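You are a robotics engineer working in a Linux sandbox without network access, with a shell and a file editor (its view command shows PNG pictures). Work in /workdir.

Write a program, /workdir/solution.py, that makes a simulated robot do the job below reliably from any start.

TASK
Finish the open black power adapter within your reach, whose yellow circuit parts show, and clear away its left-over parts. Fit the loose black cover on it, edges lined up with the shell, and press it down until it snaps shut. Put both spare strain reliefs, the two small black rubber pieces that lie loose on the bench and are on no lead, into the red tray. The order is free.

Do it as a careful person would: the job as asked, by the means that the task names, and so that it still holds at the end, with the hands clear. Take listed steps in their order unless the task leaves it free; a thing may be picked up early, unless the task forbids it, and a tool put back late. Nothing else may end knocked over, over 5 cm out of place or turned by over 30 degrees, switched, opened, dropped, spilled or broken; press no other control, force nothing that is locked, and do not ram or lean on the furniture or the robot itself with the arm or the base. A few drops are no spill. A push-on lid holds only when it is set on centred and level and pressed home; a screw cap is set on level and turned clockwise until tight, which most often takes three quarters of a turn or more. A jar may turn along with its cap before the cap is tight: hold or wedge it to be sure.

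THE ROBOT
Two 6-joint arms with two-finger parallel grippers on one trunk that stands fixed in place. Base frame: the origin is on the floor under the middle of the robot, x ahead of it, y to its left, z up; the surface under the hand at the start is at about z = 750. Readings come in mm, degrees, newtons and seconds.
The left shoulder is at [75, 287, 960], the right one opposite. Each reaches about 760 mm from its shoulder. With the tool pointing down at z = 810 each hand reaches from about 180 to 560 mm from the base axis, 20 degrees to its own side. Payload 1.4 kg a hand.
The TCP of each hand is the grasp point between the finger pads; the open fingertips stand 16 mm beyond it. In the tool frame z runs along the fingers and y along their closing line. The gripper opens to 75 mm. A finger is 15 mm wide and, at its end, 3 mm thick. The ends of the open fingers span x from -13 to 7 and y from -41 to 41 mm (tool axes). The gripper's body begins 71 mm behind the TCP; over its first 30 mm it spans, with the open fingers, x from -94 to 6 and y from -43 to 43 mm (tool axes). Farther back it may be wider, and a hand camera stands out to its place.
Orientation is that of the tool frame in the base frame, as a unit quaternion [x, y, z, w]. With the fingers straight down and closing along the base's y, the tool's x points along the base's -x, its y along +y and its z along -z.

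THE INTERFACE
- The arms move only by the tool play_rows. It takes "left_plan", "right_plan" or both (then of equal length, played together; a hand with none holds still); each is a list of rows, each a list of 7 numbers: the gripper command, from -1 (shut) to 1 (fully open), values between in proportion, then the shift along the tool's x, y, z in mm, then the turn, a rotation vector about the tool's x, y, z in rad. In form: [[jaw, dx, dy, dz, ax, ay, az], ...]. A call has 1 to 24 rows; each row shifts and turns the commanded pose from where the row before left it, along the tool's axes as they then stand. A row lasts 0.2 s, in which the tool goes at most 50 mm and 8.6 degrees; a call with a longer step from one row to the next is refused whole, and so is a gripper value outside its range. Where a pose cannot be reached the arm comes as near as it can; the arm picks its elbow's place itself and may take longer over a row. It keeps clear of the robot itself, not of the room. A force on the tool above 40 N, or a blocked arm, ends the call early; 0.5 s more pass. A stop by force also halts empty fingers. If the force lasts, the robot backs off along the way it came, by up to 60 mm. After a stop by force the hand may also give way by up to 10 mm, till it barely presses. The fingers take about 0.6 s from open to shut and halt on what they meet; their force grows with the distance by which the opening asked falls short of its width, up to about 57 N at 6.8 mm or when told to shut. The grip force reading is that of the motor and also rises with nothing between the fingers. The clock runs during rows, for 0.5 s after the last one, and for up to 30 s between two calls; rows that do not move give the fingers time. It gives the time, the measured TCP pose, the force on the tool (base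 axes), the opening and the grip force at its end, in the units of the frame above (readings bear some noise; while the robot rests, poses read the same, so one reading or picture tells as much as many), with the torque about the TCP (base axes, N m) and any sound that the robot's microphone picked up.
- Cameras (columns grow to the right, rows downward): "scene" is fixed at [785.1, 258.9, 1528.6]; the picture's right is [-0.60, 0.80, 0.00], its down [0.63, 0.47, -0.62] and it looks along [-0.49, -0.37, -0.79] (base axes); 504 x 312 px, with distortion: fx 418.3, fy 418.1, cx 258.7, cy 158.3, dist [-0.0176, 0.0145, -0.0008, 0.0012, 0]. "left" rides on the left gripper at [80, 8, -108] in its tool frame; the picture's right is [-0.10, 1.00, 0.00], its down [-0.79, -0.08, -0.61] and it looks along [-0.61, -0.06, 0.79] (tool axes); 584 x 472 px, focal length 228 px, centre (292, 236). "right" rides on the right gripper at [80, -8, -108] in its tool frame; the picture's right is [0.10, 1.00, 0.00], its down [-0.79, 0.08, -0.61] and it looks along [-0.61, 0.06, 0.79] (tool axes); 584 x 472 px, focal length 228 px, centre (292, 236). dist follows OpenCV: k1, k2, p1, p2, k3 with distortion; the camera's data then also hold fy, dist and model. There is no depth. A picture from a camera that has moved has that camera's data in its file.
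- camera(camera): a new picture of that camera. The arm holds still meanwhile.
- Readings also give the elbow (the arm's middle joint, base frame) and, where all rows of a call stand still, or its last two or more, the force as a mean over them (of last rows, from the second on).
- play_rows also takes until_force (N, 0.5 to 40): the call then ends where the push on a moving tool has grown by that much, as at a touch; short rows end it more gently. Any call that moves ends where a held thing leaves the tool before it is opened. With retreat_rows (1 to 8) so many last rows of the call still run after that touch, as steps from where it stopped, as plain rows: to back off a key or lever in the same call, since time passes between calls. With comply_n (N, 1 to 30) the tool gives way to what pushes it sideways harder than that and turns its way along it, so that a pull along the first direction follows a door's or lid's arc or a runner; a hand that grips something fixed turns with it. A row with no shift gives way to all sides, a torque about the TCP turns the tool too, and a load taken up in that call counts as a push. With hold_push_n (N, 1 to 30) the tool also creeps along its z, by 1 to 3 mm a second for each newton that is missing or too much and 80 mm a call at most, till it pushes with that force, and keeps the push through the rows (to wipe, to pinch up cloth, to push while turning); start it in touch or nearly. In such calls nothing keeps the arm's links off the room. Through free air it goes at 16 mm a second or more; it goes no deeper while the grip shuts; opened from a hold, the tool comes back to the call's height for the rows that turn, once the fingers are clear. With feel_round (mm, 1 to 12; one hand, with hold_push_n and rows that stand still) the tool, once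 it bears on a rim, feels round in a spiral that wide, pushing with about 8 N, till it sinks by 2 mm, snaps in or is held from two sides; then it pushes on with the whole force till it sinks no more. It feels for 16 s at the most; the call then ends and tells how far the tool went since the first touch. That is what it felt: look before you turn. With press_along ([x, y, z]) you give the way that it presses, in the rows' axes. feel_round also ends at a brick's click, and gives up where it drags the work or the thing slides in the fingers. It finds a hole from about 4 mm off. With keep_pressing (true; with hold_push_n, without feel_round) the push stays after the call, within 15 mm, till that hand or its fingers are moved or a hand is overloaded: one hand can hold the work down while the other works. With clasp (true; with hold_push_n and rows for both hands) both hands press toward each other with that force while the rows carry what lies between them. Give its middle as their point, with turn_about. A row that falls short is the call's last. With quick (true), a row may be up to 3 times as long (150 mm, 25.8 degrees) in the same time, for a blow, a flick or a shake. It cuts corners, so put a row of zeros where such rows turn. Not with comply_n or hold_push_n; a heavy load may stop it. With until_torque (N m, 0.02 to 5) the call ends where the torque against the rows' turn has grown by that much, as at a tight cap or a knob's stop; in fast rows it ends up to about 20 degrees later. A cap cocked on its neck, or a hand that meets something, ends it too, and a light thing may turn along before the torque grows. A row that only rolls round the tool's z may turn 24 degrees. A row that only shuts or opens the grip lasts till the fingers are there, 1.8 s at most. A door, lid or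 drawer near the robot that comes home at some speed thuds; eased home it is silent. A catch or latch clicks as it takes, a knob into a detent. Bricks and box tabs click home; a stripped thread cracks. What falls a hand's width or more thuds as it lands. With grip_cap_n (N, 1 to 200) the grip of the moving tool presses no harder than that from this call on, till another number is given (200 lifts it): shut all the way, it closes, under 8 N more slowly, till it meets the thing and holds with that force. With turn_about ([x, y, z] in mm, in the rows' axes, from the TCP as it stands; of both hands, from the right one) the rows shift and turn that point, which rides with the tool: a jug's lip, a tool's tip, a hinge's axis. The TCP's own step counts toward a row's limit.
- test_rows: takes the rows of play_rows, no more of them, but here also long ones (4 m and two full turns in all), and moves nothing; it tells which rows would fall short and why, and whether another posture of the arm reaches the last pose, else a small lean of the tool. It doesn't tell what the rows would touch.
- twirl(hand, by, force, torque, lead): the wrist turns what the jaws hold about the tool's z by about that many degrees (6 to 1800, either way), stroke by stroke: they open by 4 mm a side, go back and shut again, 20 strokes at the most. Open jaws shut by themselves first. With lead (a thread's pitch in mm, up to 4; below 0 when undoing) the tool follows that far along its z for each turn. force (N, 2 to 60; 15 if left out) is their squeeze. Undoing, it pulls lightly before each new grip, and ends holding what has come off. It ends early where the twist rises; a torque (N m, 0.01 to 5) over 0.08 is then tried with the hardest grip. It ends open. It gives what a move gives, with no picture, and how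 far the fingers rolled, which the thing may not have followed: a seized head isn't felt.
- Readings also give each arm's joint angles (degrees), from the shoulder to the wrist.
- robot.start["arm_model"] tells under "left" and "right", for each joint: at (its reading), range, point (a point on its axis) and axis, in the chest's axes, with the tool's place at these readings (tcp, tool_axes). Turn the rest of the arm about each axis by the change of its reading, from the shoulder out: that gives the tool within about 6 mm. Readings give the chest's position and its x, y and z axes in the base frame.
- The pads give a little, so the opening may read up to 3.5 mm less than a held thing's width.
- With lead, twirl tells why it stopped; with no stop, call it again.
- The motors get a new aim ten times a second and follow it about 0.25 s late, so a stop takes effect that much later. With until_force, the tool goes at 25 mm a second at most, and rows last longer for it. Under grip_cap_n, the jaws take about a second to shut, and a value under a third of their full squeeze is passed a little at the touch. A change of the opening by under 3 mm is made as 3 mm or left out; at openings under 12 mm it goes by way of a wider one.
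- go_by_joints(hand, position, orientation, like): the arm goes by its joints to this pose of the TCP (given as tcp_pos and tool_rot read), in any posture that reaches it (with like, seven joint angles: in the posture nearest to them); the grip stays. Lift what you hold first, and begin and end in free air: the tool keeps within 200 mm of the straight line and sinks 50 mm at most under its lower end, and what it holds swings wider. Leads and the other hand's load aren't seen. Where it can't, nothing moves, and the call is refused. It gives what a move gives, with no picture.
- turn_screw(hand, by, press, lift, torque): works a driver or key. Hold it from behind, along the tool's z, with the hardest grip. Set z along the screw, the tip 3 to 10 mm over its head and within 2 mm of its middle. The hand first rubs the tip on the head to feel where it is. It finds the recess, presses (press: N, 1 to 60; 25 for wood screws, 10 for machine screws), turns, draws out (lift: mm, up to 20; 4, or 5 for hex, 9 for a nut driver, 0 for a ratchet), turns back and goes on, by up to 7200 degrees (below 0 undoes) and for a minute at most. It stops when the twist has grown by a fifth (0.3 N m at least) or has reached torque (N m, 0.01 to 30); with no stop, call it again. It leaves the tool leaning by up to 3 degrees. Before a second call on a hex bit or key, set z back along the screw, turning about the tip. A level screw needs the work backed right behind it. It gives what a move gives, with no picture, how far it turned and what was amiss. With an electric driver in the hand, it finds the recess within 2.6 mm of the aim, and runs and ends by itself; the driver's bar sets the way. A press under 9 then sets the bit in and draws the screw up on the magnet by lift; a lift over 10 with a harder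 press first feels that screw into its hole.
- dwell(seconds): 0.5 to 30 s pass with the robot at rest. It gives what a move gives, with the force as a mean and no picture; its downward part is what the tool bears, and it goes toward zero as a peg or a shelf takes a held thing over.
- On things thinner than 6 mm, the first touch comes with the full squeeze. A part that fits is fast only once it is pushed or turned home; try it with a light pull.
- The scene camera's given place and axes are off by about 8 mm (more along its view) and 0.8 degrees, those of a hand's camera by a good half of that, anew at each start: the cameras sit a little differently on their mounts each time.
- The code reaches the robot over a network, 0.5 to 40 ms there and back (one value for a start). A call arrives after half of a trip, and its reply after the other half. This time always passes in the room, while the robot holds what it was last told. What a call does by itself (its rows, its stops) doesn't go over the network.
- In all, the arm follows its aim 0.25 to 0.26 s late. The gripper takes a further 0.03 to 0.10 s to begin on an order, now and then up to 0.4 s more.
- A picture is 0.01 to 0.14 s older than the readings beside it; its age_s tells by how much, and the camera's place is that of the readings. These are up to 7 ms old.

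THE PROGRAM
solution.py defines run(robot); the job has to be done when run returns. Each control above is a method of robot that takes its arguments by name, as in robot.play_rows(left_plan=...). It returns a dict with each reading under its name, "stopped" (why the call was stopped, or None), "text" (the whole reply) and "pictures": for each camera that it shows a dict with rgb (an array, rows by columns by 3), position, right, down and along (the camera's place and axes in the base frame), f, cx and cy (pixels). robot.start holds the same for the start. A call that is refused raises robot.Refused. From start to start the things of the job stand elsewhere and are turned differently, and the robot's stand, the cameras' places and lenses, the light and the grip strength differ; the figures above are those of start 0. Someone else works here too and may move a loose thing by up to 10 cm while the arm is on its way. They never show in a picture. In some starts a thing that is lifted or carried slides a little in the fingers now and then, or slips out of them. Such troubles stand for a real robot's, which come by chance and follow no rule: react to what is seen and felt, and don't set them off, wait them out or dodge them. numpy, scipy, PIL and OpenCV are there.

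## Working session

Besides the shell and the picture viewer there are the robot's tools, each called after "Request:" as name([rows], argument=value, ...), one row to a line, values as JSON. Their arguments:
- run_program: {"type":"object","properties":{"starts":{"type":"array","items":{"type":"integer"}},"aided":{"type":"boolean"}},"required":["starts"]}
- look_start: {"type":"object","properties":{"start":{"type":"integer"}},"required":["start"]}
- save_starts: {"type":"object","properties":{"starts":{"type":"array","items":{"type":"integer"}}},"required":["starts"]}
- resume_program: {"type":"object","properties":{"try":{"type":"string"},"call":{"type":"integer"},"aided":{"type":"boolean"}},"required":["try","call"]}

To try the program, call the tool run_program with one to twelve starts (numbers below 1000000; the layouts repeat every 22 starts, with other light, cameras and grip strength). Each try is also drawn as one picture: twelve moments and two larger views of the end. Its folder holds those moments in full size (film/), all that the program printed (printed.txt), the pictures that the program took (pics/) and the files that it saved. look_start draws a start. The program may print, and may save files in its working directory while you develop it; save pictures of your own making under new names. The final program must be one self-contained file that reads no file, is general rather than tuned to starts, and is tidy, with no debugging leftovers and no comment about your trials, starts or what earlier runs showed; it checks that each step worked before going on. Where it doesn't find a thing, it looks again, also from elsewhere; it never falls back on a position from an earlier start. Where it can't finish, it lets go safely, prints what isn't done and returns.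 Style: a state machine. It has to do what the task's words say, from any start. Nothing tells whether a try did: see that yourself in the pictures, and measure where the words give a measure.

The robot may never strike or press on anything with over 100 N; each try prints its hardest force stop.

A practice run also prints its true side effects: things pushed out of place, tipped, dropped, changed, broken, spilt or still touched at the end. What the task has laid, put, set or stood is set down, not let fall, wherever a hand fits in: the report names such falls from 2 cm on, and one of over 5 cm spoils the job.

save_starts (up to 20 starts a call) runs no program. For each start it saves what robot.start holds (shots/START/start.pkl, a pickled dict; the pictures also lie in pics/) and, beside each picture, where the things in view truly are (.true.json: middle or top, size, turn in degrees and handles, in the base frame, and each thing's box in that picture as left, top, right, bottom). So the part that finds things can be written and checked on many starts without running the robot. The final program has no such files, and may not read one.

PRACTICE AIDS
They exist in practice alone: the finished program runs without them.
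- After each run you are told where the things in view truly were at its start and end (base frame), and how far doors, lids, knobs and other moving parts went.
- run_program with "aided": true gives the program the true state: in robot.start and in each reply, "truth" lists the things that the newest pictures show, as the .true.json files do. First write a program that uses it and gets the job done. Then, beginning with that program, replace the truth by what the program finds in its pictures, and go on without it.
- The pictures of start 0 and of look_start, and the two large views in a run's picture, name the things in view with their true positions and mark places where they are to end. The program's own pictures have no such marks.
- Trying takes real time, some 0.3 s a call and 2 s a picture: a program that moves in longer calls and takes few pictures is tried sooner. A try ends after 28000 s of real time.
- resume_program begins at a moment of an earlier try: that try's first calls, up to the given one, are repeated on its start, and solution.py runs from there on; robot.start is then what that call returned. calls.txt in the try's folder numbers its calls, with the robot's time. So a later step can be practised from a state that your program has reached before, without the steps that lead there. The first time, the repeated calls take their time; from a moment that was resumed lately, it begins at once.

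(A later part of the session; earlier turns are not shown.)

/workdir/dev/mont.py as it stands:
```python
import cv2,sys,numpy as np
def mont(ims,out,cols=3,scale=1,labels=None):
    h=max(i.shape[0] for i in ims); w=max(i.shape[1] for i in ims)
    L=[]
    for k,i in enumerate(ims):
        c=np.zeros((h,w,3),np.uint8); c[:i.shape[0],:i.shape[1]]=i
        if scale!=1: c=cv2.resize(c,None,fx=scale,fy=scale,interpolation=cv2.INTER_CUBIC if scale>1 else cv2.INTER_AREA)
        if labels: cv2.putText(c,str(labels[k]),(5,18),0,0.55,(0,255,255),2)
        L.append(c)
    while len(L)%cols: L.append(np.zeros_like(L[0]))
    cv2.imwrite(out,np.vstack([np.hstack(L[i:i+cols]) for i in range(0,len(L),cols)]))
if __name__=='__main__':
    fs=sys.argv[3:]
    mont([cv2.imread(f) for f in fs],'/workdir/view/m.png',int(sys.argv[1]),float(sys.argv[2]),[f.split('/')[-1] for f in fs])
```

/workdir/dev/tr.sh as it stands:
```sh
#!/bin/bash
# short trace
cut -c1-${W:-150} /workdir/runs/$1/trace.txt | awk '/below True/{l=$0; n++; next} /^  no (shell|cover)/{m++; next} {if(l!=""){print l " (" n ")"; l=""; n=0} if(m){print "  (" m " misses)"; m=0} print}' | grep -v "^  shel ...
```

```bash
cd /workdir; cat src/c_arm.py src/e_reliefs.py
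```

```text
# ---------------------------------------------------------------- the arms

TRAVEL_Z = 860.0      # the hand clears everything on the bench at this height


class Arm:
    """One arm with its hand and camera. Poses given to it are true poses in the bench frame."""

    JOINTS = [0, 1, 3, 4, 5, 6]
    FRICTION = np.array([0.2, 1.15, 0.6, 0.55, 0.25, 0.4])   # how far the aim leads each joint before it slips
    LEVER = np.array([9.0, 9.0, 5.0, 4.0, 3.0, 1.2])         # mm at the hand per degree
    STIFFNESS = np.radians([80.0, 80, 80, 10, 10, 10])       # N m per degree
    PARKED = {"left": np.array([-40.0, 0, 98, 82, 90, 0]), "right": np.array([8.0, 5, 95, 80, 90, 8])}
    LEAST_BEND, GOOD_BEND = 38.0, 65.0                       # of the elbow: the straighter the arm, the more it jerks

    def __init__(self, robot, side):
        self.robot, self.side = robot, side
        start = robot.start
        model = start["arm_model"][side]
        self.zero, self.limits, self.pivots, self.axes = (
            np.array(model[key], float)[self.JOINTS] for key in ("at", "range", "point", "axis"))
        self.axes /= norm(self.axes, axis=1)[:, None]
        self.zero_tool = frame(Rotation.from_matrix(np.transpose(model["tool_axes"])).as_matrix(), model["tcp"])
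        self.chest = frame(Rotation.from_matrix(np.transpose(start["chest axes"])).as_matrix(),
                           start["chest position"])
        self.from_base = np.eye(4)
        self.error = np.zeros(6)          # from the pose that is read to the true one
        self.placed = False               # whether a picture has told that error yet
        self.overrating = 0.0             # how much too high the pictures put the hand
        self.jaw = 1.0
        self.sounds = []                  # what was heard while this arm moved
        self.note(start)
        self.aim = self.joints.copy()     # the joint angles that the motors are told
        self.nominal_mount = inv(self.read_pose) @ View(start["pictures"][side]).pose
        self.mount, self.calibrated = self.nominal_mount, False
        self.gains = white_balance(start["pictures"][side])

    # Kinematics

    def forward(self, joints):
        """The pose that is read at these joint angles, and its slopes by them."""
        link = self.from_base @ self.chest
        pivots, axes = np.zeros((6, 3)), np.zeros((6, 3))
        for k, rotation in enumerate(turn(self.axes * (joints - self.zero)[:, None])):
            pivots[k], axes[k] = apply(link, self.pivots[k]), link[:3, :3] @ self.axes[k]
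            link = link @ frame(rotation, self.pivots[k] - rotation @ self.pivots[k])
        pose = link @ self.zero_tool
        return pose, np.vstack([np.radians(np.cross(axes, pose[:3, 3] - pivots)).T, axes.T])

    def inverse(self, pose, joints):
        """Joint angles near the given ones at which that pose is read, and what is left over."""
        weight = np.array([1, 1, 1, 3, 3, 3.0])
        for _ in range(25):
            reached, slopes = self.forward(joints)
            miss, slopes = between(reached, pose) * weight, slopes * weight[:, None]
            if norm(miss) < 0.02:
                break
            step = np.linalg.solve(slopes.T @ slopes + 0.005 * np.eye(6), slopes.T @ miss)
            joints = np.clip(joints + step * min(1, 25 / max(abs(step).max(), 1e-9)), *self.limits.T)
            joints[2] = max(joints[2], 16.0)
        return joints, norm(miss)

    def to_read(self, pose):
        return nudged(pose, -self.error)

    def joints_for(self, pose):
        """Joint angles for a true pose, or None where it is out of reach."""
        joints, miss = self.inverse(self.to_read(pose), np.array([30.0, 50, 60, 50, 90, 0]))
        margin = np.minimum(joints - self.limits[:, 0], self.limits[:, 1] - joints).min()
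        return joints if miss < 0.3 and joints[2] > self.LEAST_BEND - 8 and margin > 3 else None

    def bend(self, pose):
        joints = self.joints_for(pose)
        return 0.0 if joints is None else joints[2]

    def heading(self, spot):
        """The yaw at which the arm points at a spot."""
        way = np.asarray(spot)[:2] - apply(self.from_base @ self.chest, self.pivots[0])[:2]
        return np.degrees(np.arctan2(way[1], way[0]))

    def easiest(self, leans, poses_at):
        """The first lean at whose poses the elbow is well bent, else the best one; None if all are out of reach."""
        bends = {}
        for lean in leans:
            bends[lean] = min(map(self.bend, poses_at(lean)))
            if bends[lean] > self.GOOD_BEND:
                break
        lean = max(bends, key=bends.get)
        return lean if bends[lean] > self.LEAST_BEND else None

    def lean_for(self, places, leans):
        """The easiest lean with which the fingertips reach all the places, or None."""
        return self.easiest(leans, lambda lean: [tip_at(place, lean) for place in places])

    def vantage(self, spot, distance):
        """A pose at which the fingers point at the spot from that far, or None."""
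        def pose_at(lean):
            return backed(frame(pointing(self.heading(spot), lean), spot), distance)

        lean = self.easiest(range(0, 41, 4), lambda lean: [pose_at(lean)])
        return None if lean is None else pose_at(lean)

    # Readings

    def note(self, reply):
        self.reply = reply
        joints = np.array(reply[self.side + "_joint angles"], float)[self.JOINTS]
        pose, slopes = self.forward(joints)
        # The angles are read in tenths of a degree; the tool's position is read more finely.
        rest = apply(self.from_base, reply[self.side + "_tcp_pos"]) - pose[:3, 3]
        self.joints = joints + np.linalg.pinv(slopes[:3]) @ rest
        self.read_pose = self.forward(self.joints)[0]
        self.opening = reply[self.side + "_width"]
        self.force = self.from_base[:3, :3] @ reply[self.side + "_ft_force"]

    def use_bench(self, bench):
        self.from_base = inv(bench)
        self.note(self.reply)

    @property
    def pose(self):
        return nudged(self.read_pose, self.error)

    @property
    def strain(self):
        """How far the aim leads each joint, as a share of what its friction bears."""
        return (self.aim - self.joints) / self.FRICTION

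    @property
    def holding(self):
        """Whether something keeps the fingers from shutting."""
        return self.jaw == -1 and self.opening > 2.5

    # Motion

    def play(self, path, still=0, **options):
        """Send the aim through these joint angles; tells whether the arm went the whole way."""
        rows, last = [], self.forward(self.aim)[0]
        for joints in path:
            pose = self.forward(joints)[0]
            way = between(last, pose)
            count = int(max(norm(way[:3]) / 48, norm(way[3:]) / 8.4)) + 1
            for step in [nudged(last, way * (k + 1) / count) for k in range(count)]:
                rows.append([self.jaw, *map(float, apply(inv(last), step[:3, 3])),
                             *map(float, Rotation.from_matrix(last[:3, :3].T @ step[:3, :3]).as_rotvec())])
                last = step
        rows += [[self.jaw] + [0.0] * 6] * still
        for first in range(0, len(rows), 24):
            reply = self.robot.play_rows(**{self.side + "_plan": rows[first:first + 24]}, **options)
            self.note(reply)
            self.sounds += [sound for sound in ("snap", "pop") if sound in str(reply.get("heard"))]
            if reply["stopped"] or "out of reach" in reply["text"]:
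                self.aim = self.joints.copy()
                self.anchor()
                return False
        if len(path):
            self.aim = path[-1]
        return True

    def path_to(self, goal, pace, straight=True):
        """Joint angles, a row apart, from the present aim to the goal."""
        start, end = self.forward(self.aim)[0], self.forward(goal)[0]
        way = between(start, end)
        swing = 0 if straight else np.max(abs(goal - self.aim) * self.LEVER)
        count = int(max(norm(way[:3]), swing, norm(way[3:]) * 5) / pace) + 1
        path = []
        for share in np.arange(1, count) / count:
            joints = self.aim + share * (goal - self.aim)
            path.append(self.inverse(nudged(start, share * way), joints)[0] if straight else joints)
        return path + [goal]

    def drive(self, goal, pace, straight=True):
        """Go to these joint angles, aiming each past its goal by what friction will hold it back."""
        return self.play(self.path_to(goal + 0.7 * np.sign(goal - self.joints) * self.FRICTION, pace, straight))

    def move(self, pose, pace=20.0):
        """Go to the pose along a straight line, if it is within reach."""
        goal, miss = self.inverse(self.to_read(pose), self.joints)
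        return miss < 1 and self.drive(goal, pace)

    def travel(self, pose, pace=35.0):
        """Go to the pose by the joints, at a safe height."""
        goal = None if pose is None else self.joints_for(pose)
        if goal is None or not self.rise_clear():
            return False
        above = self.inverse(self.to_read(raised(pose, max(TRAVEL_Z - pose[2, 3], 0))), goal)[0]
        return self.drive(above, pace, straight=False) and (pose[2, 3] >= TRAVEL_Z or self.move(pose))

    def rise(self, height, pace=15.0):
        """Go straight up, or by the shoulder alone where the arm is too stretched for that."""
        if self.joints_for(raised(self.pose, height)) is not None:
            return self.move(raised(self.pose, height), pace)
        return self.drive(self.joints + np.eye(6)[1] * height / self.forward(self.joints)[1][2, 1], pace, False)

    def rise_clear(self):
        return self.pose[2, 3] > TRAVEL_Z - 10 or self.rise(TRAVEL_Z - self.pose[2, 3])

    def park(self):
        """Lift the hand and swing it out of the other arm's way."""
        self.rise_clear()
        return self.drive(self.PARKED[self.side], 45.0, straight=False)

    def anchor(self):
        """Give the motors their present aim anew, outright: rows only ever shift it."""
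        pose = inv(self.from_base) @ self.forward(self.aim)[0]
        self.note(self.robot.go_by_joints(hand=self.side, position=pose[:3, 3].tolist(),
                                          orientation=Rotation.from_matrix(pose[:3, :3]).as_quat().tolist(),
                                          like=np.insert(self.aim, 2, 0).tolist()))

    def relax(self):
        """Aim at where the arm stands, so that friction alone holds it."""
        return self.play([self.joints])

    def edge_toward(self, pose, slack, spare_shoulder):
        """Wind up a little the aim of each joint that has to move. The shoulder slips in the longest jerks."""
        slopes, miss = self.forward(self.joints)[1] / slack[:, None], between(self.pose, pose) / slack
        for shoulder in (1e4, 0.1) if spare_shoulder else (0.1,):
            wanted = np.linalg.solve(slopes.T @ slopes + np.diag([0.1, shoulder, 0.1, 0.1, 0.1, 0.1]), slopes.T @ miss)
            if abs(miss - slopes @ wanted).max() < 0.7:
                break
        way, wanted = np.sign(wanted), abs(wanted) / self.FRICTION
        wound = way * (np.maximum(way * self.strain, 0.4) + np.minimum(0.7 * wanted, 0.3))
        return self.play([self.joints + self.FRICTION * np.where(wanted > 0.15, wound, 0.5 * self.strain)])

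    def creep(self, pose, slack, angle=0.8):
        """Come to rest at the pose, within the slack along x, y and z; back off upward from anything in the way."""
        slack, strained = np.r_[slack, angle, angle, 0.75 * angle], 0
        for _ in range(40):
            if np.all(abs(between(self.pose, pose)) < slack):
                self.play([], still=1)
                if np.all(abs(between(self.pose, pose)) < 1.2 * slack):
                    return True
            elif not self.edge_toward(pose, slack, True):
                break
            strained = strained + 1 if abs(self.strain[1:4]).max() > 2.5 else 0
            if strained > 2:
                self.rise(6)
                break
        return False

    def feel_down(self, pose):
        """Sink toward the pose until the hand bears on something, and rest there; tells whether it does."""
        for _ in range(60):
            height = self.pose[2, 3] - pose[2, 3]
            if height < 0 or not self.edge_toward(raised(pose, height - 6), np.ones(6), False):
                break
            if self.force[2] > 5:
                return self.relax()
        self.relax()
        return False

    def push(self, force, joints):
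        """From these joint angles, aim each joint as far ahead as it takes to push down with that force."""
        pose, slopes = self.forward(joints)
        way = np.r_[0.4 * pose[:2, 2], -1]       # a little along the fingers, where the arm is stiffer
        torques = force * way @ slopes[:3] / np.radians(1) / 1000
        return self.play(self.path_to(joints + torques / self.STIFFNESS, 8.0, straight=False), still=2)

    def set_opening(self, opening, **options):
        self.jaw = float(np.clip(2 * opening / FULL_OPENING - 1, -1, 1))
        return self.play([], still=3, **options)

    # Sight

    def view_of(self, picture):
        view = View(picture, self.gains)
        read_pose, view.pose = self.from_base @ view.pose, self.mount
        pinched = [box((-22, 18), (-14, 14), (0, 24))] if self.holding and self.opening < 30 else []
        for part in hand_parts(self.opening) + pinched:
            view.hidden |= view.silhouette(part, 3 if self.calibrated else 12)
        view.pose = read_pose
        return view

    def place(self, view):
        """Place a view by the bench's edges, and learn from it how far the readings are off."""
        near, wide = np.array([3, 0, 3, 1, 1, 1.0]), np.array([12, 0, 9, 3, 3, 3.0])
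        guess = raised(self.pose, self.overrating)
        fits = [fit_bench(view, guess, self.mount, near)] if self.placed else []
        for spread in (near * 1.5, wide):
            if not fits or max(share for _, share in fits) < 0.55:
                fits.append(fit_bench(view, align_bench(view, guess, self.mount, spread), self.mount, spread))
        doubt = 0.04 * self.placed       # the error's angles change little from pose to pose
        tool, share = max(fits, key=lambda fit: fit[1] - doubt * norm(between(self.pose, fit[0])[3:]))
        view.placed = share > 0.35
        if view.placed:
            self.error, self.placed = between(self.read_pose, raised(tool, -self.overrating)), True
        view.pose = self.pose @ self.mount
        view.balance()
        return view

    def calibrate(self, views):
        """Find how the camera sits on the hand, from views taken with the fingers fully open."""
        mount, support = fit_mount(views, self.nominal_mount, FULL_OPENING)
        if support > 0.6:
            self.mount, self.calibrated = mount, True

    def gauge(self):
        """With a fingertip on the bench, learn how much too high the pictures put the hand; tells whether it could."""
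        placed = self.look().placed
        tips = apply(self.pose, box([6], (-self.opening / 2, self.opening / 2), [TIP_Z]))
        gap = np.min(tips[:, 2] - surface_height(tips[:, 0]))
        if placed and abs(gap) < 5.5:
            self.overrating += gap
            self.error[2] -= gap
        return placed and abs(gap) < 5.5

    def look(self):
        return self.place(self.view_of(self.robot.camera(camera=self.side)["pictures"][self.side]))



# ------------------------------------------------------ the strain reliefs

def brightness(rgb):
    """On a log scale, so that an edge counts alike on light and on dark ground."""
    return np.log(0.4 * rgb[..., 0] + 0.6 * rgb[..., 1] + 8).astype(np.float32)


def resting(view, point):
    """Where a relief lies that shows at this point: in the groove, on the boards or beside them."""
    eye = view.pose[:3, 3]
    groove, boards, bench = (eye + (point - eye) * (ground + RELIEF_HEIGHT - eye[2]) / (point[2] - eye[2])
                             for ground in (GROOVE_Z, BOARD_Z, BENCH_Z))
    return groove if abs(groove[0]) < GROOVE_HALF - 2 else boards if BOARDS_NEAR < boards[0] < BOARDS_FAR else bench


def fit_relief(view, spot, reach=5):
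    """Fit a strain relief near a spot: its pose, the contrast of its outline, and its support."""
    image = 100 * brightness(view.rgb)
    shifts = box(range(-reach, reach + 1), range(-reach, reach + 1), [0])[:, None]
    scale = view.focal / apply(inv(view.pose), spot)[2]
    found = []
    for yaw in range(0, 360, 15):
        points, normals = outline(view, RELIEF, flat(*spot, yaw))
        pixels = view.project(apply(flat(*spot, yaw), points) + shifts)
        rise = sample(image, pixels + (1 + scale) * normals) - sample(image, pixels - 0.8 * normals)
        contrast = (np.clip(rise, -30, 60) * view.shows(pixels)).mean(axis=1)
        found.append((contrast.max(), yaw, spot + shifts[contrast.argmax(), 0]))
    contrast, yaw, spot = max(found, key=lambda fit: fit[0])
    pose, support = fit_shape(view, RELIEF, flat(*resting(view, spot), yaw), [2, 2, 0, 0, 0, 10], image=image)
    return pose, contrast, support


class Ground(TopView):
    """The bench near a camera, and what lies on it. Bare, the bench looks alike all along its length.

    With leeway (0 to 2), fainter things and less tidy surroundings still pass for a loose relief.
    """

    def __init__(self, view, leeway=0):
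        super().__init__(view, BOARD_Z + 1, xs=(-260, 330), ys=(-480, 380))
        self.view, self.leeway = view, leeway
        self.valid &= (self.distance < 480) & (self.x > BENCH_EDGE)
        # The bright trim mirrors the room, so its shades tell nothing.
        self.light = np.minimum(brightness(self.rgb), np.where(self.x < TRIM_EDGE + 2, 4.7, 9).astype(np.float32))
        self.usual = np.ma.median(np.ma.array(self.light, mask=~self.valid), axis=1).filled(0)[:, None]
        self.darkening = (self.usual - self.light) * self.valid
        self.dark = black(self.rgb) & (self.darkening > 0.5)
        self.cases = np.zeros_like(self.dark)
        for blob in self.blobs(opened(self.dark, 7)):
            self.cases[tuple((blob - self.origin).T)] = len(blob) > 600
        self.cases = closed(self.cases, 33)
        wood = (self.x > TRIM_EDGE) & (self.x < BOARDS_FAR) & (abs(self.x - BENCH_LINES[:, :1, None]).min(axis=0) > 6)
        self.cloth = wood & (abs(self.x) > GROOVE_HALF) & (woodiness(self.rgb) < 0.2) & (self.rgb[..., 0] < 235)
        self.cloth = opened(self.cloth & ~self.dark & self.valid, 7)

    def specks(self):
        """Spots that are darker than the bench to either side of them."""
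        dips = cv2.morphologyEx(self.light, cv2.MORPH_BLACKHAT, np.ones((1, 35), np.uint8))
        dips = cv2.GaussianBlur(np.minimum(dips, 0.8) * self.valid, (0, 0), 3.5)
        peaks = (dips == cv2.dilate(dips, disk(15))) & (dips > np.where(self.usual > 4.75, 0.3, 0.16) * 0.8 ** self.leeway)
        blocked = self.cases | ~self.valid & (self.x > BENCH_EDGE)
        peaks &= ~grown(blocked, 10) & (self.distance < 2 * (self.eye[2] - BOARD_Z))
        return [resting(self.view, np.r_[cell + self.origin, self.height]) for cell in np.argwhere(peaks)]

    def covered_by(self, relief, margin):
        return sample(self.view.silhouette(apply(relief, RELIEF), margin), self.pixels) > 0

    def on_lead(self, relief):
        """Whether a dark line runs on from the thin end, as it does from the plug and from a fitted relief."""
        lines = np.minimum(self.darkening, cv2.morphologyEx(self.light, cv2.MORPH_BLACKHAT, disk(11)))
        fan = np.array([[(x, y, -2) for y in np.linspace(-1, 1, 21) * (0.45 * x - 2.5)] for x in range(13, 28)])
        darkness = np.percentile(self.behind(lines, apply(relief, fan)).max(axis=1), 20)
        return darkness > 0.3 + 0.05 * self.leeway + 0.3 * (abs(relief[0, 3]) < GROOVE_HALF)

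    def lies_free(self, relief, support):
        """Whether it is black, on no lead, and has the barer bench round it the less clear its outline is."""
        colour = np.median(self.behind(self.rgb, apply(relief, box(range(-8, 4), (-1, 0, 1), [0]))), axis=0)
        own = self.covered_by(relief, 2)
        ring = grown(own, 4) & ~own
        odd = self.dark & (self.darkening > 0.75) | (self.darkening < -0.75) | self.cloth | (redness(self.rgb) > 0.5)
        depth = self.darkening[self.covered_by(relief, 0)].mean() - np.median(self.darkening[ring])
        dark = depth > 0.25 - 0.02 * self.leeway or relief[0, 3] < TRIM_EDGE + 2
        bare = support - 2 * odd[ring].mean() > 0.44 - 0.05 * self.leeway and self.darkening[ring].std() < 0.4
        return dark and bare and black(colour) and colour[0] < 95 + 10 * self.leeway and not self.on_lead(relief)

    def reliefs(self):
        """The poses of the loose strain reliefs, the clearest first."""
        found = []
        fits = [fit_relief(self.view, spot) for spot in self.specks()]
        for pose, contrast, support in sorted(fits, key=lambda fit: -fit[1] * fit[2]):
            clear = contrast > 32 - 2 * self.leeway and support > 0.44 and BENCH_EDGE + 2 < pose[0, 3] < 280
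            if clear and not any_near(found, pose, 17) and self.lies_free(pose, support):
                found.append(pose)
        return found

    def heights(self, without=None):
        """How high the bench, or whatever lies there, reaches at each spot."""
        heights = cv2.dilate(np.float32(surface_height(self.x)), disk(3))
        dark = self.dark if without is None else self.dark & ~self.covered_by(without, 4)
        for mask, margin, top in ((dark, 2, heights + 5), (opened(dark, 5), 2, heights + 11), (self.cloth, 3, heights + 12),
                                  (self.cases, 3, BOARD_Z + 40), (opened(redness(self.rgb) > 0.5, 9), 10, TRAY_RIM_Z)):
            heights = np.where(grown(mask & self.valid, margin), np.maximum(heights, top), heights)
        return heights

    def intrusion(self, heights, points):
        """How deep the deepest of these points would sink into something."""
        cells = np.clip(np.round(points[..., :2] - self.origin).astype(int), 0, np.array(heights.shape) - 1)
        return np.maximum(heights[cells[..., 0], cells[..., 1]] - points[..., 2], 0).max(axis=-1)


def plan_grip(arm, ground, relief, tried=()):
    """The best grip on a relief, across it or by its ends: the tool's pose, its opening and the yaw; or None."""
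    heights, middle = ground.heights(relief), relief[:3, 3] - [0, 0, RELIEF_HEIGHT]
    grips = []
    for yaw in np.r_[0, 180, yaw_of(relief) + np.arange(0, 360, 10)]:
        offset = yaw - yaw_of(relief)
        place = flat(*middle, yaw)
        lean = arm.lean_for([raised(place, 50)], range(0, 41, 5)) if abs(wrapped(offset, 90)) < 35 else None
        if lean is None:
            continue
        extent = (RELIEF @ turn([0, 0, offset]))[:, 1]
        awkward = (0.08 * abs(wrapped(offset, 90)) + 1.2 * (abs(wrapped(offset, 180)) > 45) + 0.04 * lean
                   + 0.06 * max(arm.GOOD_BEND - arm.bend(tip_at(place, lean)), 0)
                   + 0.004 * abs(wrapped(yaw - arm.heading(middle)))
                   + sum(abs(wrapped(yaw - old, 180)) < 25 for old in tried))
        for gaps in box((3, 5, 8), (3, 5, 8), [0])[:, :2]:
            low, high = extent.min() - gaps[0], extent.max() + gaps[1]
            points = hand_points(high - low)
            for ahead in range(-5, 7):
                pose = tip_at(place @ flat(ahead + 0.09 * lean - 6, (low + high) / 2, 0, 0), lean)
                depth = ground.intrusion(heights, apply(pose, points))
                grips.append((awkward + np.sum(3 / gaps) + 0.04 * ahead ** 2 + depth, depth, pose, high - low, yaw))
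    grips = [grip for grip in grips if grip[1] < 7]
    return min(grips, key=lambda grip: grip[0])[2:] if grips else None


def reliefs_in(view, tray):
    """Where small black things lie on the tray's floor, in the tray's frame."""
    top = TopView(view, TRAY_FLOOR_Z + RELIEF_HEIGHT, xs=(-220, 400))
    floor = np.all(abs((np.dstack([top.x, top.y]) - tray[:2, 3]) @ tray[:2, :2]) < TRAY_FLOOR, axis=2)
    tint = (top.rgb[..., 0] - top.rgb[..., 1]) / (top.rgb[..., 0] + 30)
    dark = (tint < 0.42) & (top.rgb[..., 0] < 130) & closed(redness(top.rgb) > 0.5, 31)
    red, found = redness(top.rgb) > 0.5, []
    for blob in top.blobs(opened(dark & floor, 3)):
        own = np.zeros_like(floor)
        own[tuple((blob - top.origin).T)] = True
        if 40 < len(blob) < 600 and red[grown(own, 5) & ~grown(own, 3)].mean() > 0.8:
            found += [apply(inv(tray), [*blob.mean(axis=0), 0])[:2]] * (1 + (len(blob) > 190))
    return found


def plan_release(arm, tray, taken):
    """A tool pose on the tray's floor, well clear of its rim and of what lies in it; or None."""
    poses, hand = [], hand_points(30)
    for spot in box(range(-60, 61, 15), range(-36, 37, 12), [TRAY_FLOOR_Z - BENCH_Z]):
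        apart = min([40] + [norm(spot[:2] - other) for other in taken])
        for lean in range(0, 41, 8):
            pose = tip_at(flat(*apply(tray, spot), arm.heading(apply(tray, spot))), lean)
            points = apply(inv(tray) @ pose, hand)
            beside = abs(np.min(TRAY_FLOOR + 10 - abs(points[:, :2]), axis=1)) - 7
            clearance = min(np.maximum(beside, points[:, 2] + BENCH_Z - TRAY_RIM_Z).min(), 20)
            bend = min(arm.bend(raised(pose, 75)), arm.GOOD_BEND) if clearance > 3 and apart > 22 else 0
            if bend > arm.LEAST_BEND:
                poses.append((clearance + 0.5 * (bend + apart) - 0.1 * lean - 0.05 * norm(spot[:2]), pose))
    return max(poses, key=lambda pose: pose[0])[1] if poses else None
```

```bash
cd /workdir; cat dev/trace.py; dev/tr.sh 081_start258 200 | tail -80
```

```text
# ---- development only
import os as _os
def P(p): return np.r_[p[:3,3], Rotation.from_matrix(p[:3,:3]).as_rotvec(degrees=True)]
def F(p): return '(%.1f %.1f %.1f y%.1f)' % (*p[:3,3], yaw_of(p)) if p is not None else None
def _truth(job):
    for n,k,r in job.robot.log[::-1]:
        if r.get('truth'): return r['truth']
    return []
def _wire(job):
    T=_truth(job); a=[u for u in T if u['name']=='closed power adapter']
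    for t in T:
        if t['name']=='output wire' and a:
            return np.int32(apply(inv(flat(*a[0]['centre'][:2], 756, a[0]['yaw'] + 90)), t['corners']).round()).tolist()
_last={}
def _wrap(cls,name,show):
    f=getattr(cls,name)
    def g(self,*a,**k):
        r=f(self,*a,**k); t=show(self,r,*a)
        if t: print(t)
        return r
    g.__name__=name; setattr(cls,name,g)
def _state(name):
    f=getattr(Job,name)
    def g(self):
        print('== %s #%d' % (name,len(self.robot.log)-1))
        _pickle.dump((name,{k:v for k,v in vars(self).items() if k not in('robot','left','right','views','ground')},[{k:v for k,v in vars(a).items() if k!='robot'} for a in self.arms]),open('state%d.pkl'%(len(self.robot.log)-1),'wb'))
        return f(self)
    g.__name__=name; setattr(Job,name,g)
for _n in 'find_adapter approach_shell gauge_height tuck_wire slide_cover grip_cover line_up_cover check_seat seat_cover lay_cover_aside square_cover press_cover check_cover check_tray find_relief grip_relief place_relief'.split():
    if hasattr(Job,_n): _state(_n)
_VIEWS=[]
def _keep(self,v):
    v.tool,v.opening,v.side,v.call=self.pose,self.opening,self.side,len(self.robot.log)-1
    d={k:x for k,x in vars(v).items() if k not in('warmth','lightness')}; d['rgb']=np.float16(v.rgb); _VIEWS.append(d); _last['view']=d
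    return None if v.placed else '  unplaced #%d'%v.call
_wrap(Arm,'look',_keep)
_wrap(Arm,'calibrate',lambda s,r,v:'  mount %s %s'%(s.calibrated,between(s.nominal_mount,s.mount)[:3]))
_wrap(Arm,'gauge',lambda s,r:'  gauge %s %.1f'%(r,s.overrating))
_wrap(Arm,'creep',lambda s,r,p,*a:None if r else '  creep failed %s F%.1f'%(between(s.pose,p),s.force[2]))
_wrap(Arm,'feel_down',lambda s,r,*a:'  feel %s tip z %.1f'%(r,apply(s.pose,[6,0,16])[2]))
_wrap(Arm,'set_opening',lambda s,r,w:'  grip %.1f'%s.opening if w==0 and s.opening>1 else None)
def _shell(s,r,v,*a):
    _last['view']['shell']=s.shell; _last['view']['wire']=_wire(s)
    if not r: return '  no shell #%d'%v.call
    if s.left.pose[2,3]<BOARD_Z+70 and not s.left.holding: return '  shell %s tip %s wire %.2f %s'%(F(s.shell),apply(inv(s.shell)@s.left.pose,[6,-37.5,16]),wire_contrast(v,s.shell),(_wire(s) or ['?'])[0::3])
_wrap(Job,'see_shell',_shell)
_wrap(Job,'see_cover',lambda s,r,v:None if r else '  no cover #%d'%v.call)
def _on(s,r,v):
    _last['view']['shell']=s.shell
    if r: _last['view']['held']=inv(s.left.pose)@s.cover
    return '  #%d on shell %s truth %s'%(v.call,P(inv(s.shell)@s.cover) if r else None,true_rel(s))
_wrap(Job,'see_cover_on_shell',_on)
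def _held(s,r,v):
    _last['view']['shell']=s.shell; _last['view']['held']=s.held
    return '  #%d below %s rel %s shell %s'%(v.call,r,P(inv(s.shell)@s.left.pose@s.held),F(s.shell))
_wrap(Job,'see_shell_below',_held)
def _held2(s,r,v):
    _last['view']['shell']=s.shell; _last['view']['held']=s.held
    return None if r else '  #%d held not seen'%v.call
_wrap(Job,'see_held_cover',_held2)
def true_rel(job):
    T={t['name']:t for t in _truth(job)}; a=T.get('closed power adapter'); k=T.get('adapter cover')
    if not (a and k): return None
    return '%s yaw %d tilt %d | adapter %s %d %d'%(apply(inv(flat(*a['centre'][:2],765.5,a['yaw']+90)),k['centre']),k['yaw']-a['yaw'],k['tilt'],a['centre'][:2],a['yaw'],a['tilt'])
def _after(s,r):
    s.robot.camera(camera='left'); return '  after %s'%true_rel(s)

_wrap(Job,'grip_cover',lambda s,r:'  seeming %s'%P(s.shell))
def _tray(s,r,v):
    if 'view' in _last and getattr(v,'call',0): _last['view']['tray']=s.tray
    return None if r else '  no tray'
_wrap(Job,'see_tray',_tray)
_wrap(Job,'see_relief',lambda s,r,*a:'  relief %s %s'%(r,F(s.relief)))
_pg=plan_grip
def plan_grip(*a):
    g=_pg(*a); print('  plan',g and 'lean %d open %d skew %d'%(tilt_of(g[0]),g[1],wrapped(g[2]-yaw_of(a[2])))); return g
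_fr=fit_relief
def fit_relief(view,spot,reach=None):
    r=_fr(view,spot,reach or 5)
    if reach: print('  refit %s c%d s%.2f'%(F(r[0]),r[1],r[2]))
    return r
_ri=reliefs_in
def reliefs_in(view,tray):
    r=_ri(view,tray); print('  tray %s has %s'%(F(tray),np.int32(r).tolist())); return r
_run0=run
import builtins as _b
_out=open('trace.txt','w')
def print(*a):
    _b.print(*a,file=_out,flush=True)
    if str(a[0]).startswith(('Not done','Traceback','calls')): _b.print(*a)
def run(robot):
    try: _run0(robot)
    finally:
        _pickle.dump(_VIEWS,open('views.pkl','wb')); print('calls',len(robot.log),'pictures',len(_VIEWS))
== find_relief #354
  relief True (59.0 -21.9 760.0 y93.1)
== grip_relief #360
  plan lean 0 open 36 skew 90
  refit (53.8 -22.6 760.0 y-84.9) c30 s0.56
  refit (48.4 -25.8 760.0 y82.1) c11 s0.35
== find_relief #366
  relief True (59.0 -22.2 760.0 y92.3)
== grip_relief #372
  plan lean 0 open 34 skew 60
  refit (55.6 -22.7 760.0 y-84.4) c32 s0.60
  refit (50.9 -20.2 760.0 y-90.0) c11 s0.23
== find_relief #378
  relief True (59.1 -22.1 760.0 y92.5)
== grip_relief #384
  plan lean 0 open 36 skew 90
  refit (53.5 -22.1 760.0 y-85.4) c32 s0.53
  refit (47.7 -23.4 760.0 y83.6) c9 s0.37
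== find_relief #390
  relief True (59.0 -22.1 760.0 y92.1)
== grip_relief #396
  plan lean 0 open 34 skew 60
  refit (55.1 -22.8 760.0 y-82.4) c28 s0.58
  refit (50.1 -19.8 760.0 y-90.0) c7 s0.00
== find_relief #402
  relief True (59.0 -22.3 760.0 y92.2)
== grip_relief #408
  plan lean 0 open 36 skew 90
  refit (53.7 -22.3 760.0 y-84.6) c31 s0.58
  refit (48.2 -24.6 760.0 y82.1) c12 s0.35
== find_relief #414
  relief True (59.0 -22.2 760.0 y92.9)
== grip_relief #420
  plan lean 0 open 34 skew 60
  refit (54.9 -22.7 760.0 y-84.5) c28 s0.51
  refit (49.9 -20.7 760.0 y-90.0) c8 s0.00
== find_relief #426
  relief True (59.0 -22.4 760.0 y93.7)
== grip_relief #432
  plan lean 0 open 36 skew 90
  refit (53.3 -22.4 760.0 y-85.6) c30 s0.51
  refit (48.0 -25.7 760.0 y82.2) c13 s0.33
== find_relief #438
  relief True (59.0 -22.4 760.0 y92.3)
== grip_relief #444
  plan lean 0 open 34 skew 60
  refit (55.5 -22.6 760.0 y-84.2) c33 s0.60
  refit (50.8 -20.3 760.0 y-88.1) c10 s0.23
== find_relief #450
  relief True (59.0 -22.3 760.0 y93.5)
== grip_relief #456
  plan lean 0 open 36 skew 90
  refit (53.7 -22.4 760.0 y-85.3) c32 s0.58
  refit (48.2 -22.9 760.0 y-84.6) c10 s0.41
== find_relief #462
  relief True (59.1 -22.3 760.0 y94.0)
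== grip_relief #468
  plan lean 0 open 37 skew 60
  refit (55.3 -23.0 760.0 y-85.0) c31 s0.60
  refit (50.3 -20.6 760.0 y-88.2) c11 s0.19
== find_relief #474
  relief True (59.0 -21.9 760.0 y93.7)
== grip_relief #480
  plan lean 0 open 36 skew 90
  refit (54.6 -22.5 760.0 y-84.1) c32 s0.57
  refit (48.6 -21.4 760.0 y82.1) c9 s0.40
== find_relief #486
  relief True (59.1 -21.4 760.0 y93.7)
== grip_relief #492
  plan lean 0 open 37 skew 60
  refit (54.8 -22.6 760.0 y-84.7) c30 s0.53
  refit (50.2 -20.4 760.0 y85.9) c13 s0.27
== find_relief #498
  relief True (59.1 -22.1 760.0 y93.6)
== grip_relief #504
  plan lean 0 open 36 skew 90
  refit (54.0 -22.4 760.0 y-84.2) c31 s0.53
  refit (48.1 -21.7 760.0 y82.7) c9 s0.40
Not done: 1 of the 2 spare strain reliefs lie in the tray.
calls 515 pictures 106
```

```bash
cd /workdir; cat dev/off.py; cat dev/t54.py; cat dev/t53.py; ls runs/081_start258 | head -30 | tr '\n' ' '; ls runs/081_start258/pics | tail -20 | tr '\n' ' '
```

```text
from main import *
import pickle,json,time,sys
from mont import mont
np.set_printoptions(precision=1,suppress=True,linewidth=200)
class R: pass
def true_bench(T):
    B=flat(0,0,0,-45); ad=[t['centre'] for t in T if t['name']=='closed power adapter'][0]
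    return flat((apply(inv(B),ad)[0]+16.2)*2**.5,0,0,-45)
def tpose(T,name,B):
    return [np.r_[apply(inv(B),t['centre']),wrapped(t['yaw']+90+45,360),t['tilt']] for t in T if t['name']==name]
def start_views(s):
    r=R(); r.start=pickle.load(open(f'../shots/{s}/start.pkl','rb'))
    arms=[Arm(r,h) for h in ('left','right')]
    T=[t for c in ('scene','left','right') for t in json.load(open(f'../shots/{s}/pics/000_{c}.true.json'))['things']]
    T=list({(t['name'],tuple(t['centre'])):t for t in T}.values())
    B=find_bench(View(r.start['pictures']['scene'],white_balance(r.start['pictures']['scene'])),[a.view_of(r.start['pictures'][a.side]) for a in arms])
    for a in arms: a.use_bench(B)
    return B,T,[a.place(a.view_of(r.start['pictures'][a.side])) for a in arms]+[scene_view(r.start['pictures']['scene'],B)]
def old_views(run):
    L=pickle.load(open(f'../runs/{run}/log.pkl','rb')); r=R(); r.start=L[0][2]
    arms={h:Arm(r,h) for h in ('left','right')}; T=r.start['truth']
    B=true_bench(T)
    for a in arms.values(): a.use_bench(B)
    out=[]
    for t,k,rep in L:
        if t=='shot':
            a=arms[k[0]]; a.note(rep); v=a.place(a.view_of(rep['pictures'][k[0]])); v.tag=k; v.error=a.error; out.append(v)
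    return B,T,out
def bgr(x): return np.clip(x,0,255).astype(np.uint8)[:,:,::-1].copy()
def draw(im,v,shape,pose,col=(255,0,255),sc=1,hidden=0):
    p,_=outline(v,shape,pose); px=v.project(apply(pose,p))
    for q in px[v.shows(px,hidden)]: cv2.circle(im,tuple(np.round((q+.5)*sc-.5).astype(int)),0,col,-1)
def P(p): return np.r_[p[:3,3], Rotation.from_matrix(p[:3,:3]).as_rotvec(degrees=True)]
def run_views(run, side='left', pre=None, mount=None):
    """all pictures of one arm in a logged run, placed"""
    L=pickle.load(open(f'../runs/{run}/log.pkl','rb'))
    if pre: L=pickle.load(open(f'../runs/{pre[0]}/log.pkl','rb'))[:pre[1]+1]+L[1:]
    r=R(); r.start=L[0][2]; arms=[Arm(r,h) for h in ('left','right')]; pics=r.start['pictures']
    B=find_bench(View(pics['scene']),[a.view_of(pics[a.side]) for a in arms]); a=arms[side=='right']; a.use_bench(B)
    out=[a.place(a.view_of(pics[side]))]; out[0].call=0
    for i,(n,k,rep) in enumerate(L[1:],1):
        if n!='camera': a.note(rep)
        elif k['camera']==side:
            v=a.place(a.view_of(rep['pictures'][side])); v.call=i; v.tool=a.pose; v.opening=a.opening; v.error=a.error; out.append(v)
            if len(out)==4: a.mount=fit_mount(out,a.nominal_mount,a.opening)[0]
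    return B,out
def line(im,v,pts,col,sc):
    px=(v.project(pts)+.5)*sc-.5
    for q in px: cv2.circle(im,tuple(np.round(q).astype(int)),1,col,-1)
def dense(ring,n=3.):
    out=[]
    for a,b in zip(ring,np.roll(ring,-1,0)):
        k=max(1,int(norm(b-a)/n)); out+=[a+(b-a)*t/k for t in range(k)]
    return np.array(out)
def zoom(v,pts,sc,gain=1.5,pad=8):
    px=v.project(pts); lo=np.maximum(px.min(0)-pad,0).astype(int); hi=(px.max(0)+pad).astype(int)
    im=cv2.resize(bgr(255*(v.rgb/255*gain)**.8),None,fx=sc,fy=sc,interpolation=cv2.INTER_CUBIC)
    return im,np.s_[lo[1]*sc:hi[1]*sc,lo[0]*sc:hi[0]*sc]
def saved_views(run):
    bench,TB,T,D=pickle.load(open(f'../runs/{run}/views.pkl','rb')); W=[]
    for d in D:
        v=View.__new__(View); vars(v).update(d); W.append(v)
    return bench,TB,T,W
def load_views(run):
    W=[]
    for d in pickle.load(open(f'../runs/{run}/views.pkl','rb')):
        v=View(dict(rgb=d['rgb'],f=1,cx=0,cy=0,right=[1,0,0],down=[0,1,0],along=[0,0,1],position=[0,0,0])); vars(v).update({k:x for k,x in d.items() if k not in('rgb','gain')}); v.rgb=np.float32(d['rgb']); v.regain(d.get('gain',1)); W.append(v)
    return W
def load_state(run,call):
    name,J,A=pickle.load(open(f'../runs/{run}/state{call}.pkl','rb')); arms=[]
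    for d in A:
        a=Arm.__new__(Arm); vars(a).update(d); arms.append(a)
    return J,arms
def log(run): return pickle.load(open(f'../runs/{run}/log.pkl','rb'))
from off import *
run=sys.argv[1]; call=int(sys.argv[2]); spot=np.array([float(x) for x in sys.argv[3].split(',')])
v=[v for v in load_views(run) if v.call==call][0]
g=Ground(v); c=np.int32(spot[:2]-g.origin); S=np.s_[max(c[0]-60,0):c[0]+60,max(c[1]-90,0):c[1]+90]
dips = cv2.morphologyEx(g.light, cv2.MORPH_BLACKHAT, np.ones((1, 35), np.uint8))
dips = cv2.GaussianBlur(np.minimum(dips, 0.8) * g.valid, (0, 0), 3.5)
f=lambda m:cv2.cvtColor(np.uint8(np.clip(m[S]*255.,0,255)),cv2.COLOR_GRAY2BGR)
print(dips[S].max(), g.usual[S[0],0].round(1)[::4], g.distance[tuple(c)], g.eye)
mont([bgr(g.rgb[S]),f(g.valid),f(g.dark),f(g.cases),f(dips),f(g.darkening)],'../view/m.png',3,2,'rgb valid dark cases dips darkening'.split())
from off import *
run=sys.argv[1]; lo,hi=int(sys.argv[2]),int(sys.argv[3]); spot=np.array([float(x) for x in sys.argv[4].split(',')])
W=[v for v in load_views(run) if lo<=v.call<=hi]
ims=[];lab=[]
for v in W[:12]:
    g=Ground(v); sp=[s for s in g.specks() if norm(s[:2]-spot[:2])<30]
    print(v.call,P(v.tool),'specks',sp)
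    for s in sp:
        p,c,su=fit_relief(v,s)
        colour = np.median(g.behind(g.rgb, apply(p, box(range(-8, 4), (-1, 0, 1), [0]))), axis=0)
        own = g.covered_by(p, 2); ring = grown(own, 4) & ~own
        odd = (abs(g.darkening) > 0.75) | g.cloth | (redness(g.rgb) > 0.5)
        print('   ',P(p),'c%d s%.2f'%(c,su),colour,black(colour),'odd %.2f'%odd[ring].mean(),'lead',g.on_lead(p))
    q=v.project(spot).astype(int); im=bgr(v.rgb); cv2.circle(im,tuple(q),25,(255,0,255),1); ims.append(im); lab.append(str(v.call))
mont(ims[:6],'../view/m.png',3,0.9,lab)
calls.txt film film.png log.pkl pics printed.txt solution.py state105.pkl state106.pkl state11.pkl state135.pkl state15.pkl state157.pkl state158.pkl state188.pkl state222.pkl state226.pkl state230.pkl state237.pkl state26.pkl state265.pkl state281.pkl state285.pkl state288.pkl state294.pkl state300.pkl state306.pkl state312.pkl state318.pkl state324.pkl 534_right.json 534_right.png 536_right.json 536_right.png 541_right.json 541_right.png 543_right.json 543_right.png 547_right.json 547_right.png 549_right.json 549_right.png 553_right.json 553_right.png 555_right.json 555_right.png 560_right.json 560_right.png 562_right.json 562_right.png 
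```

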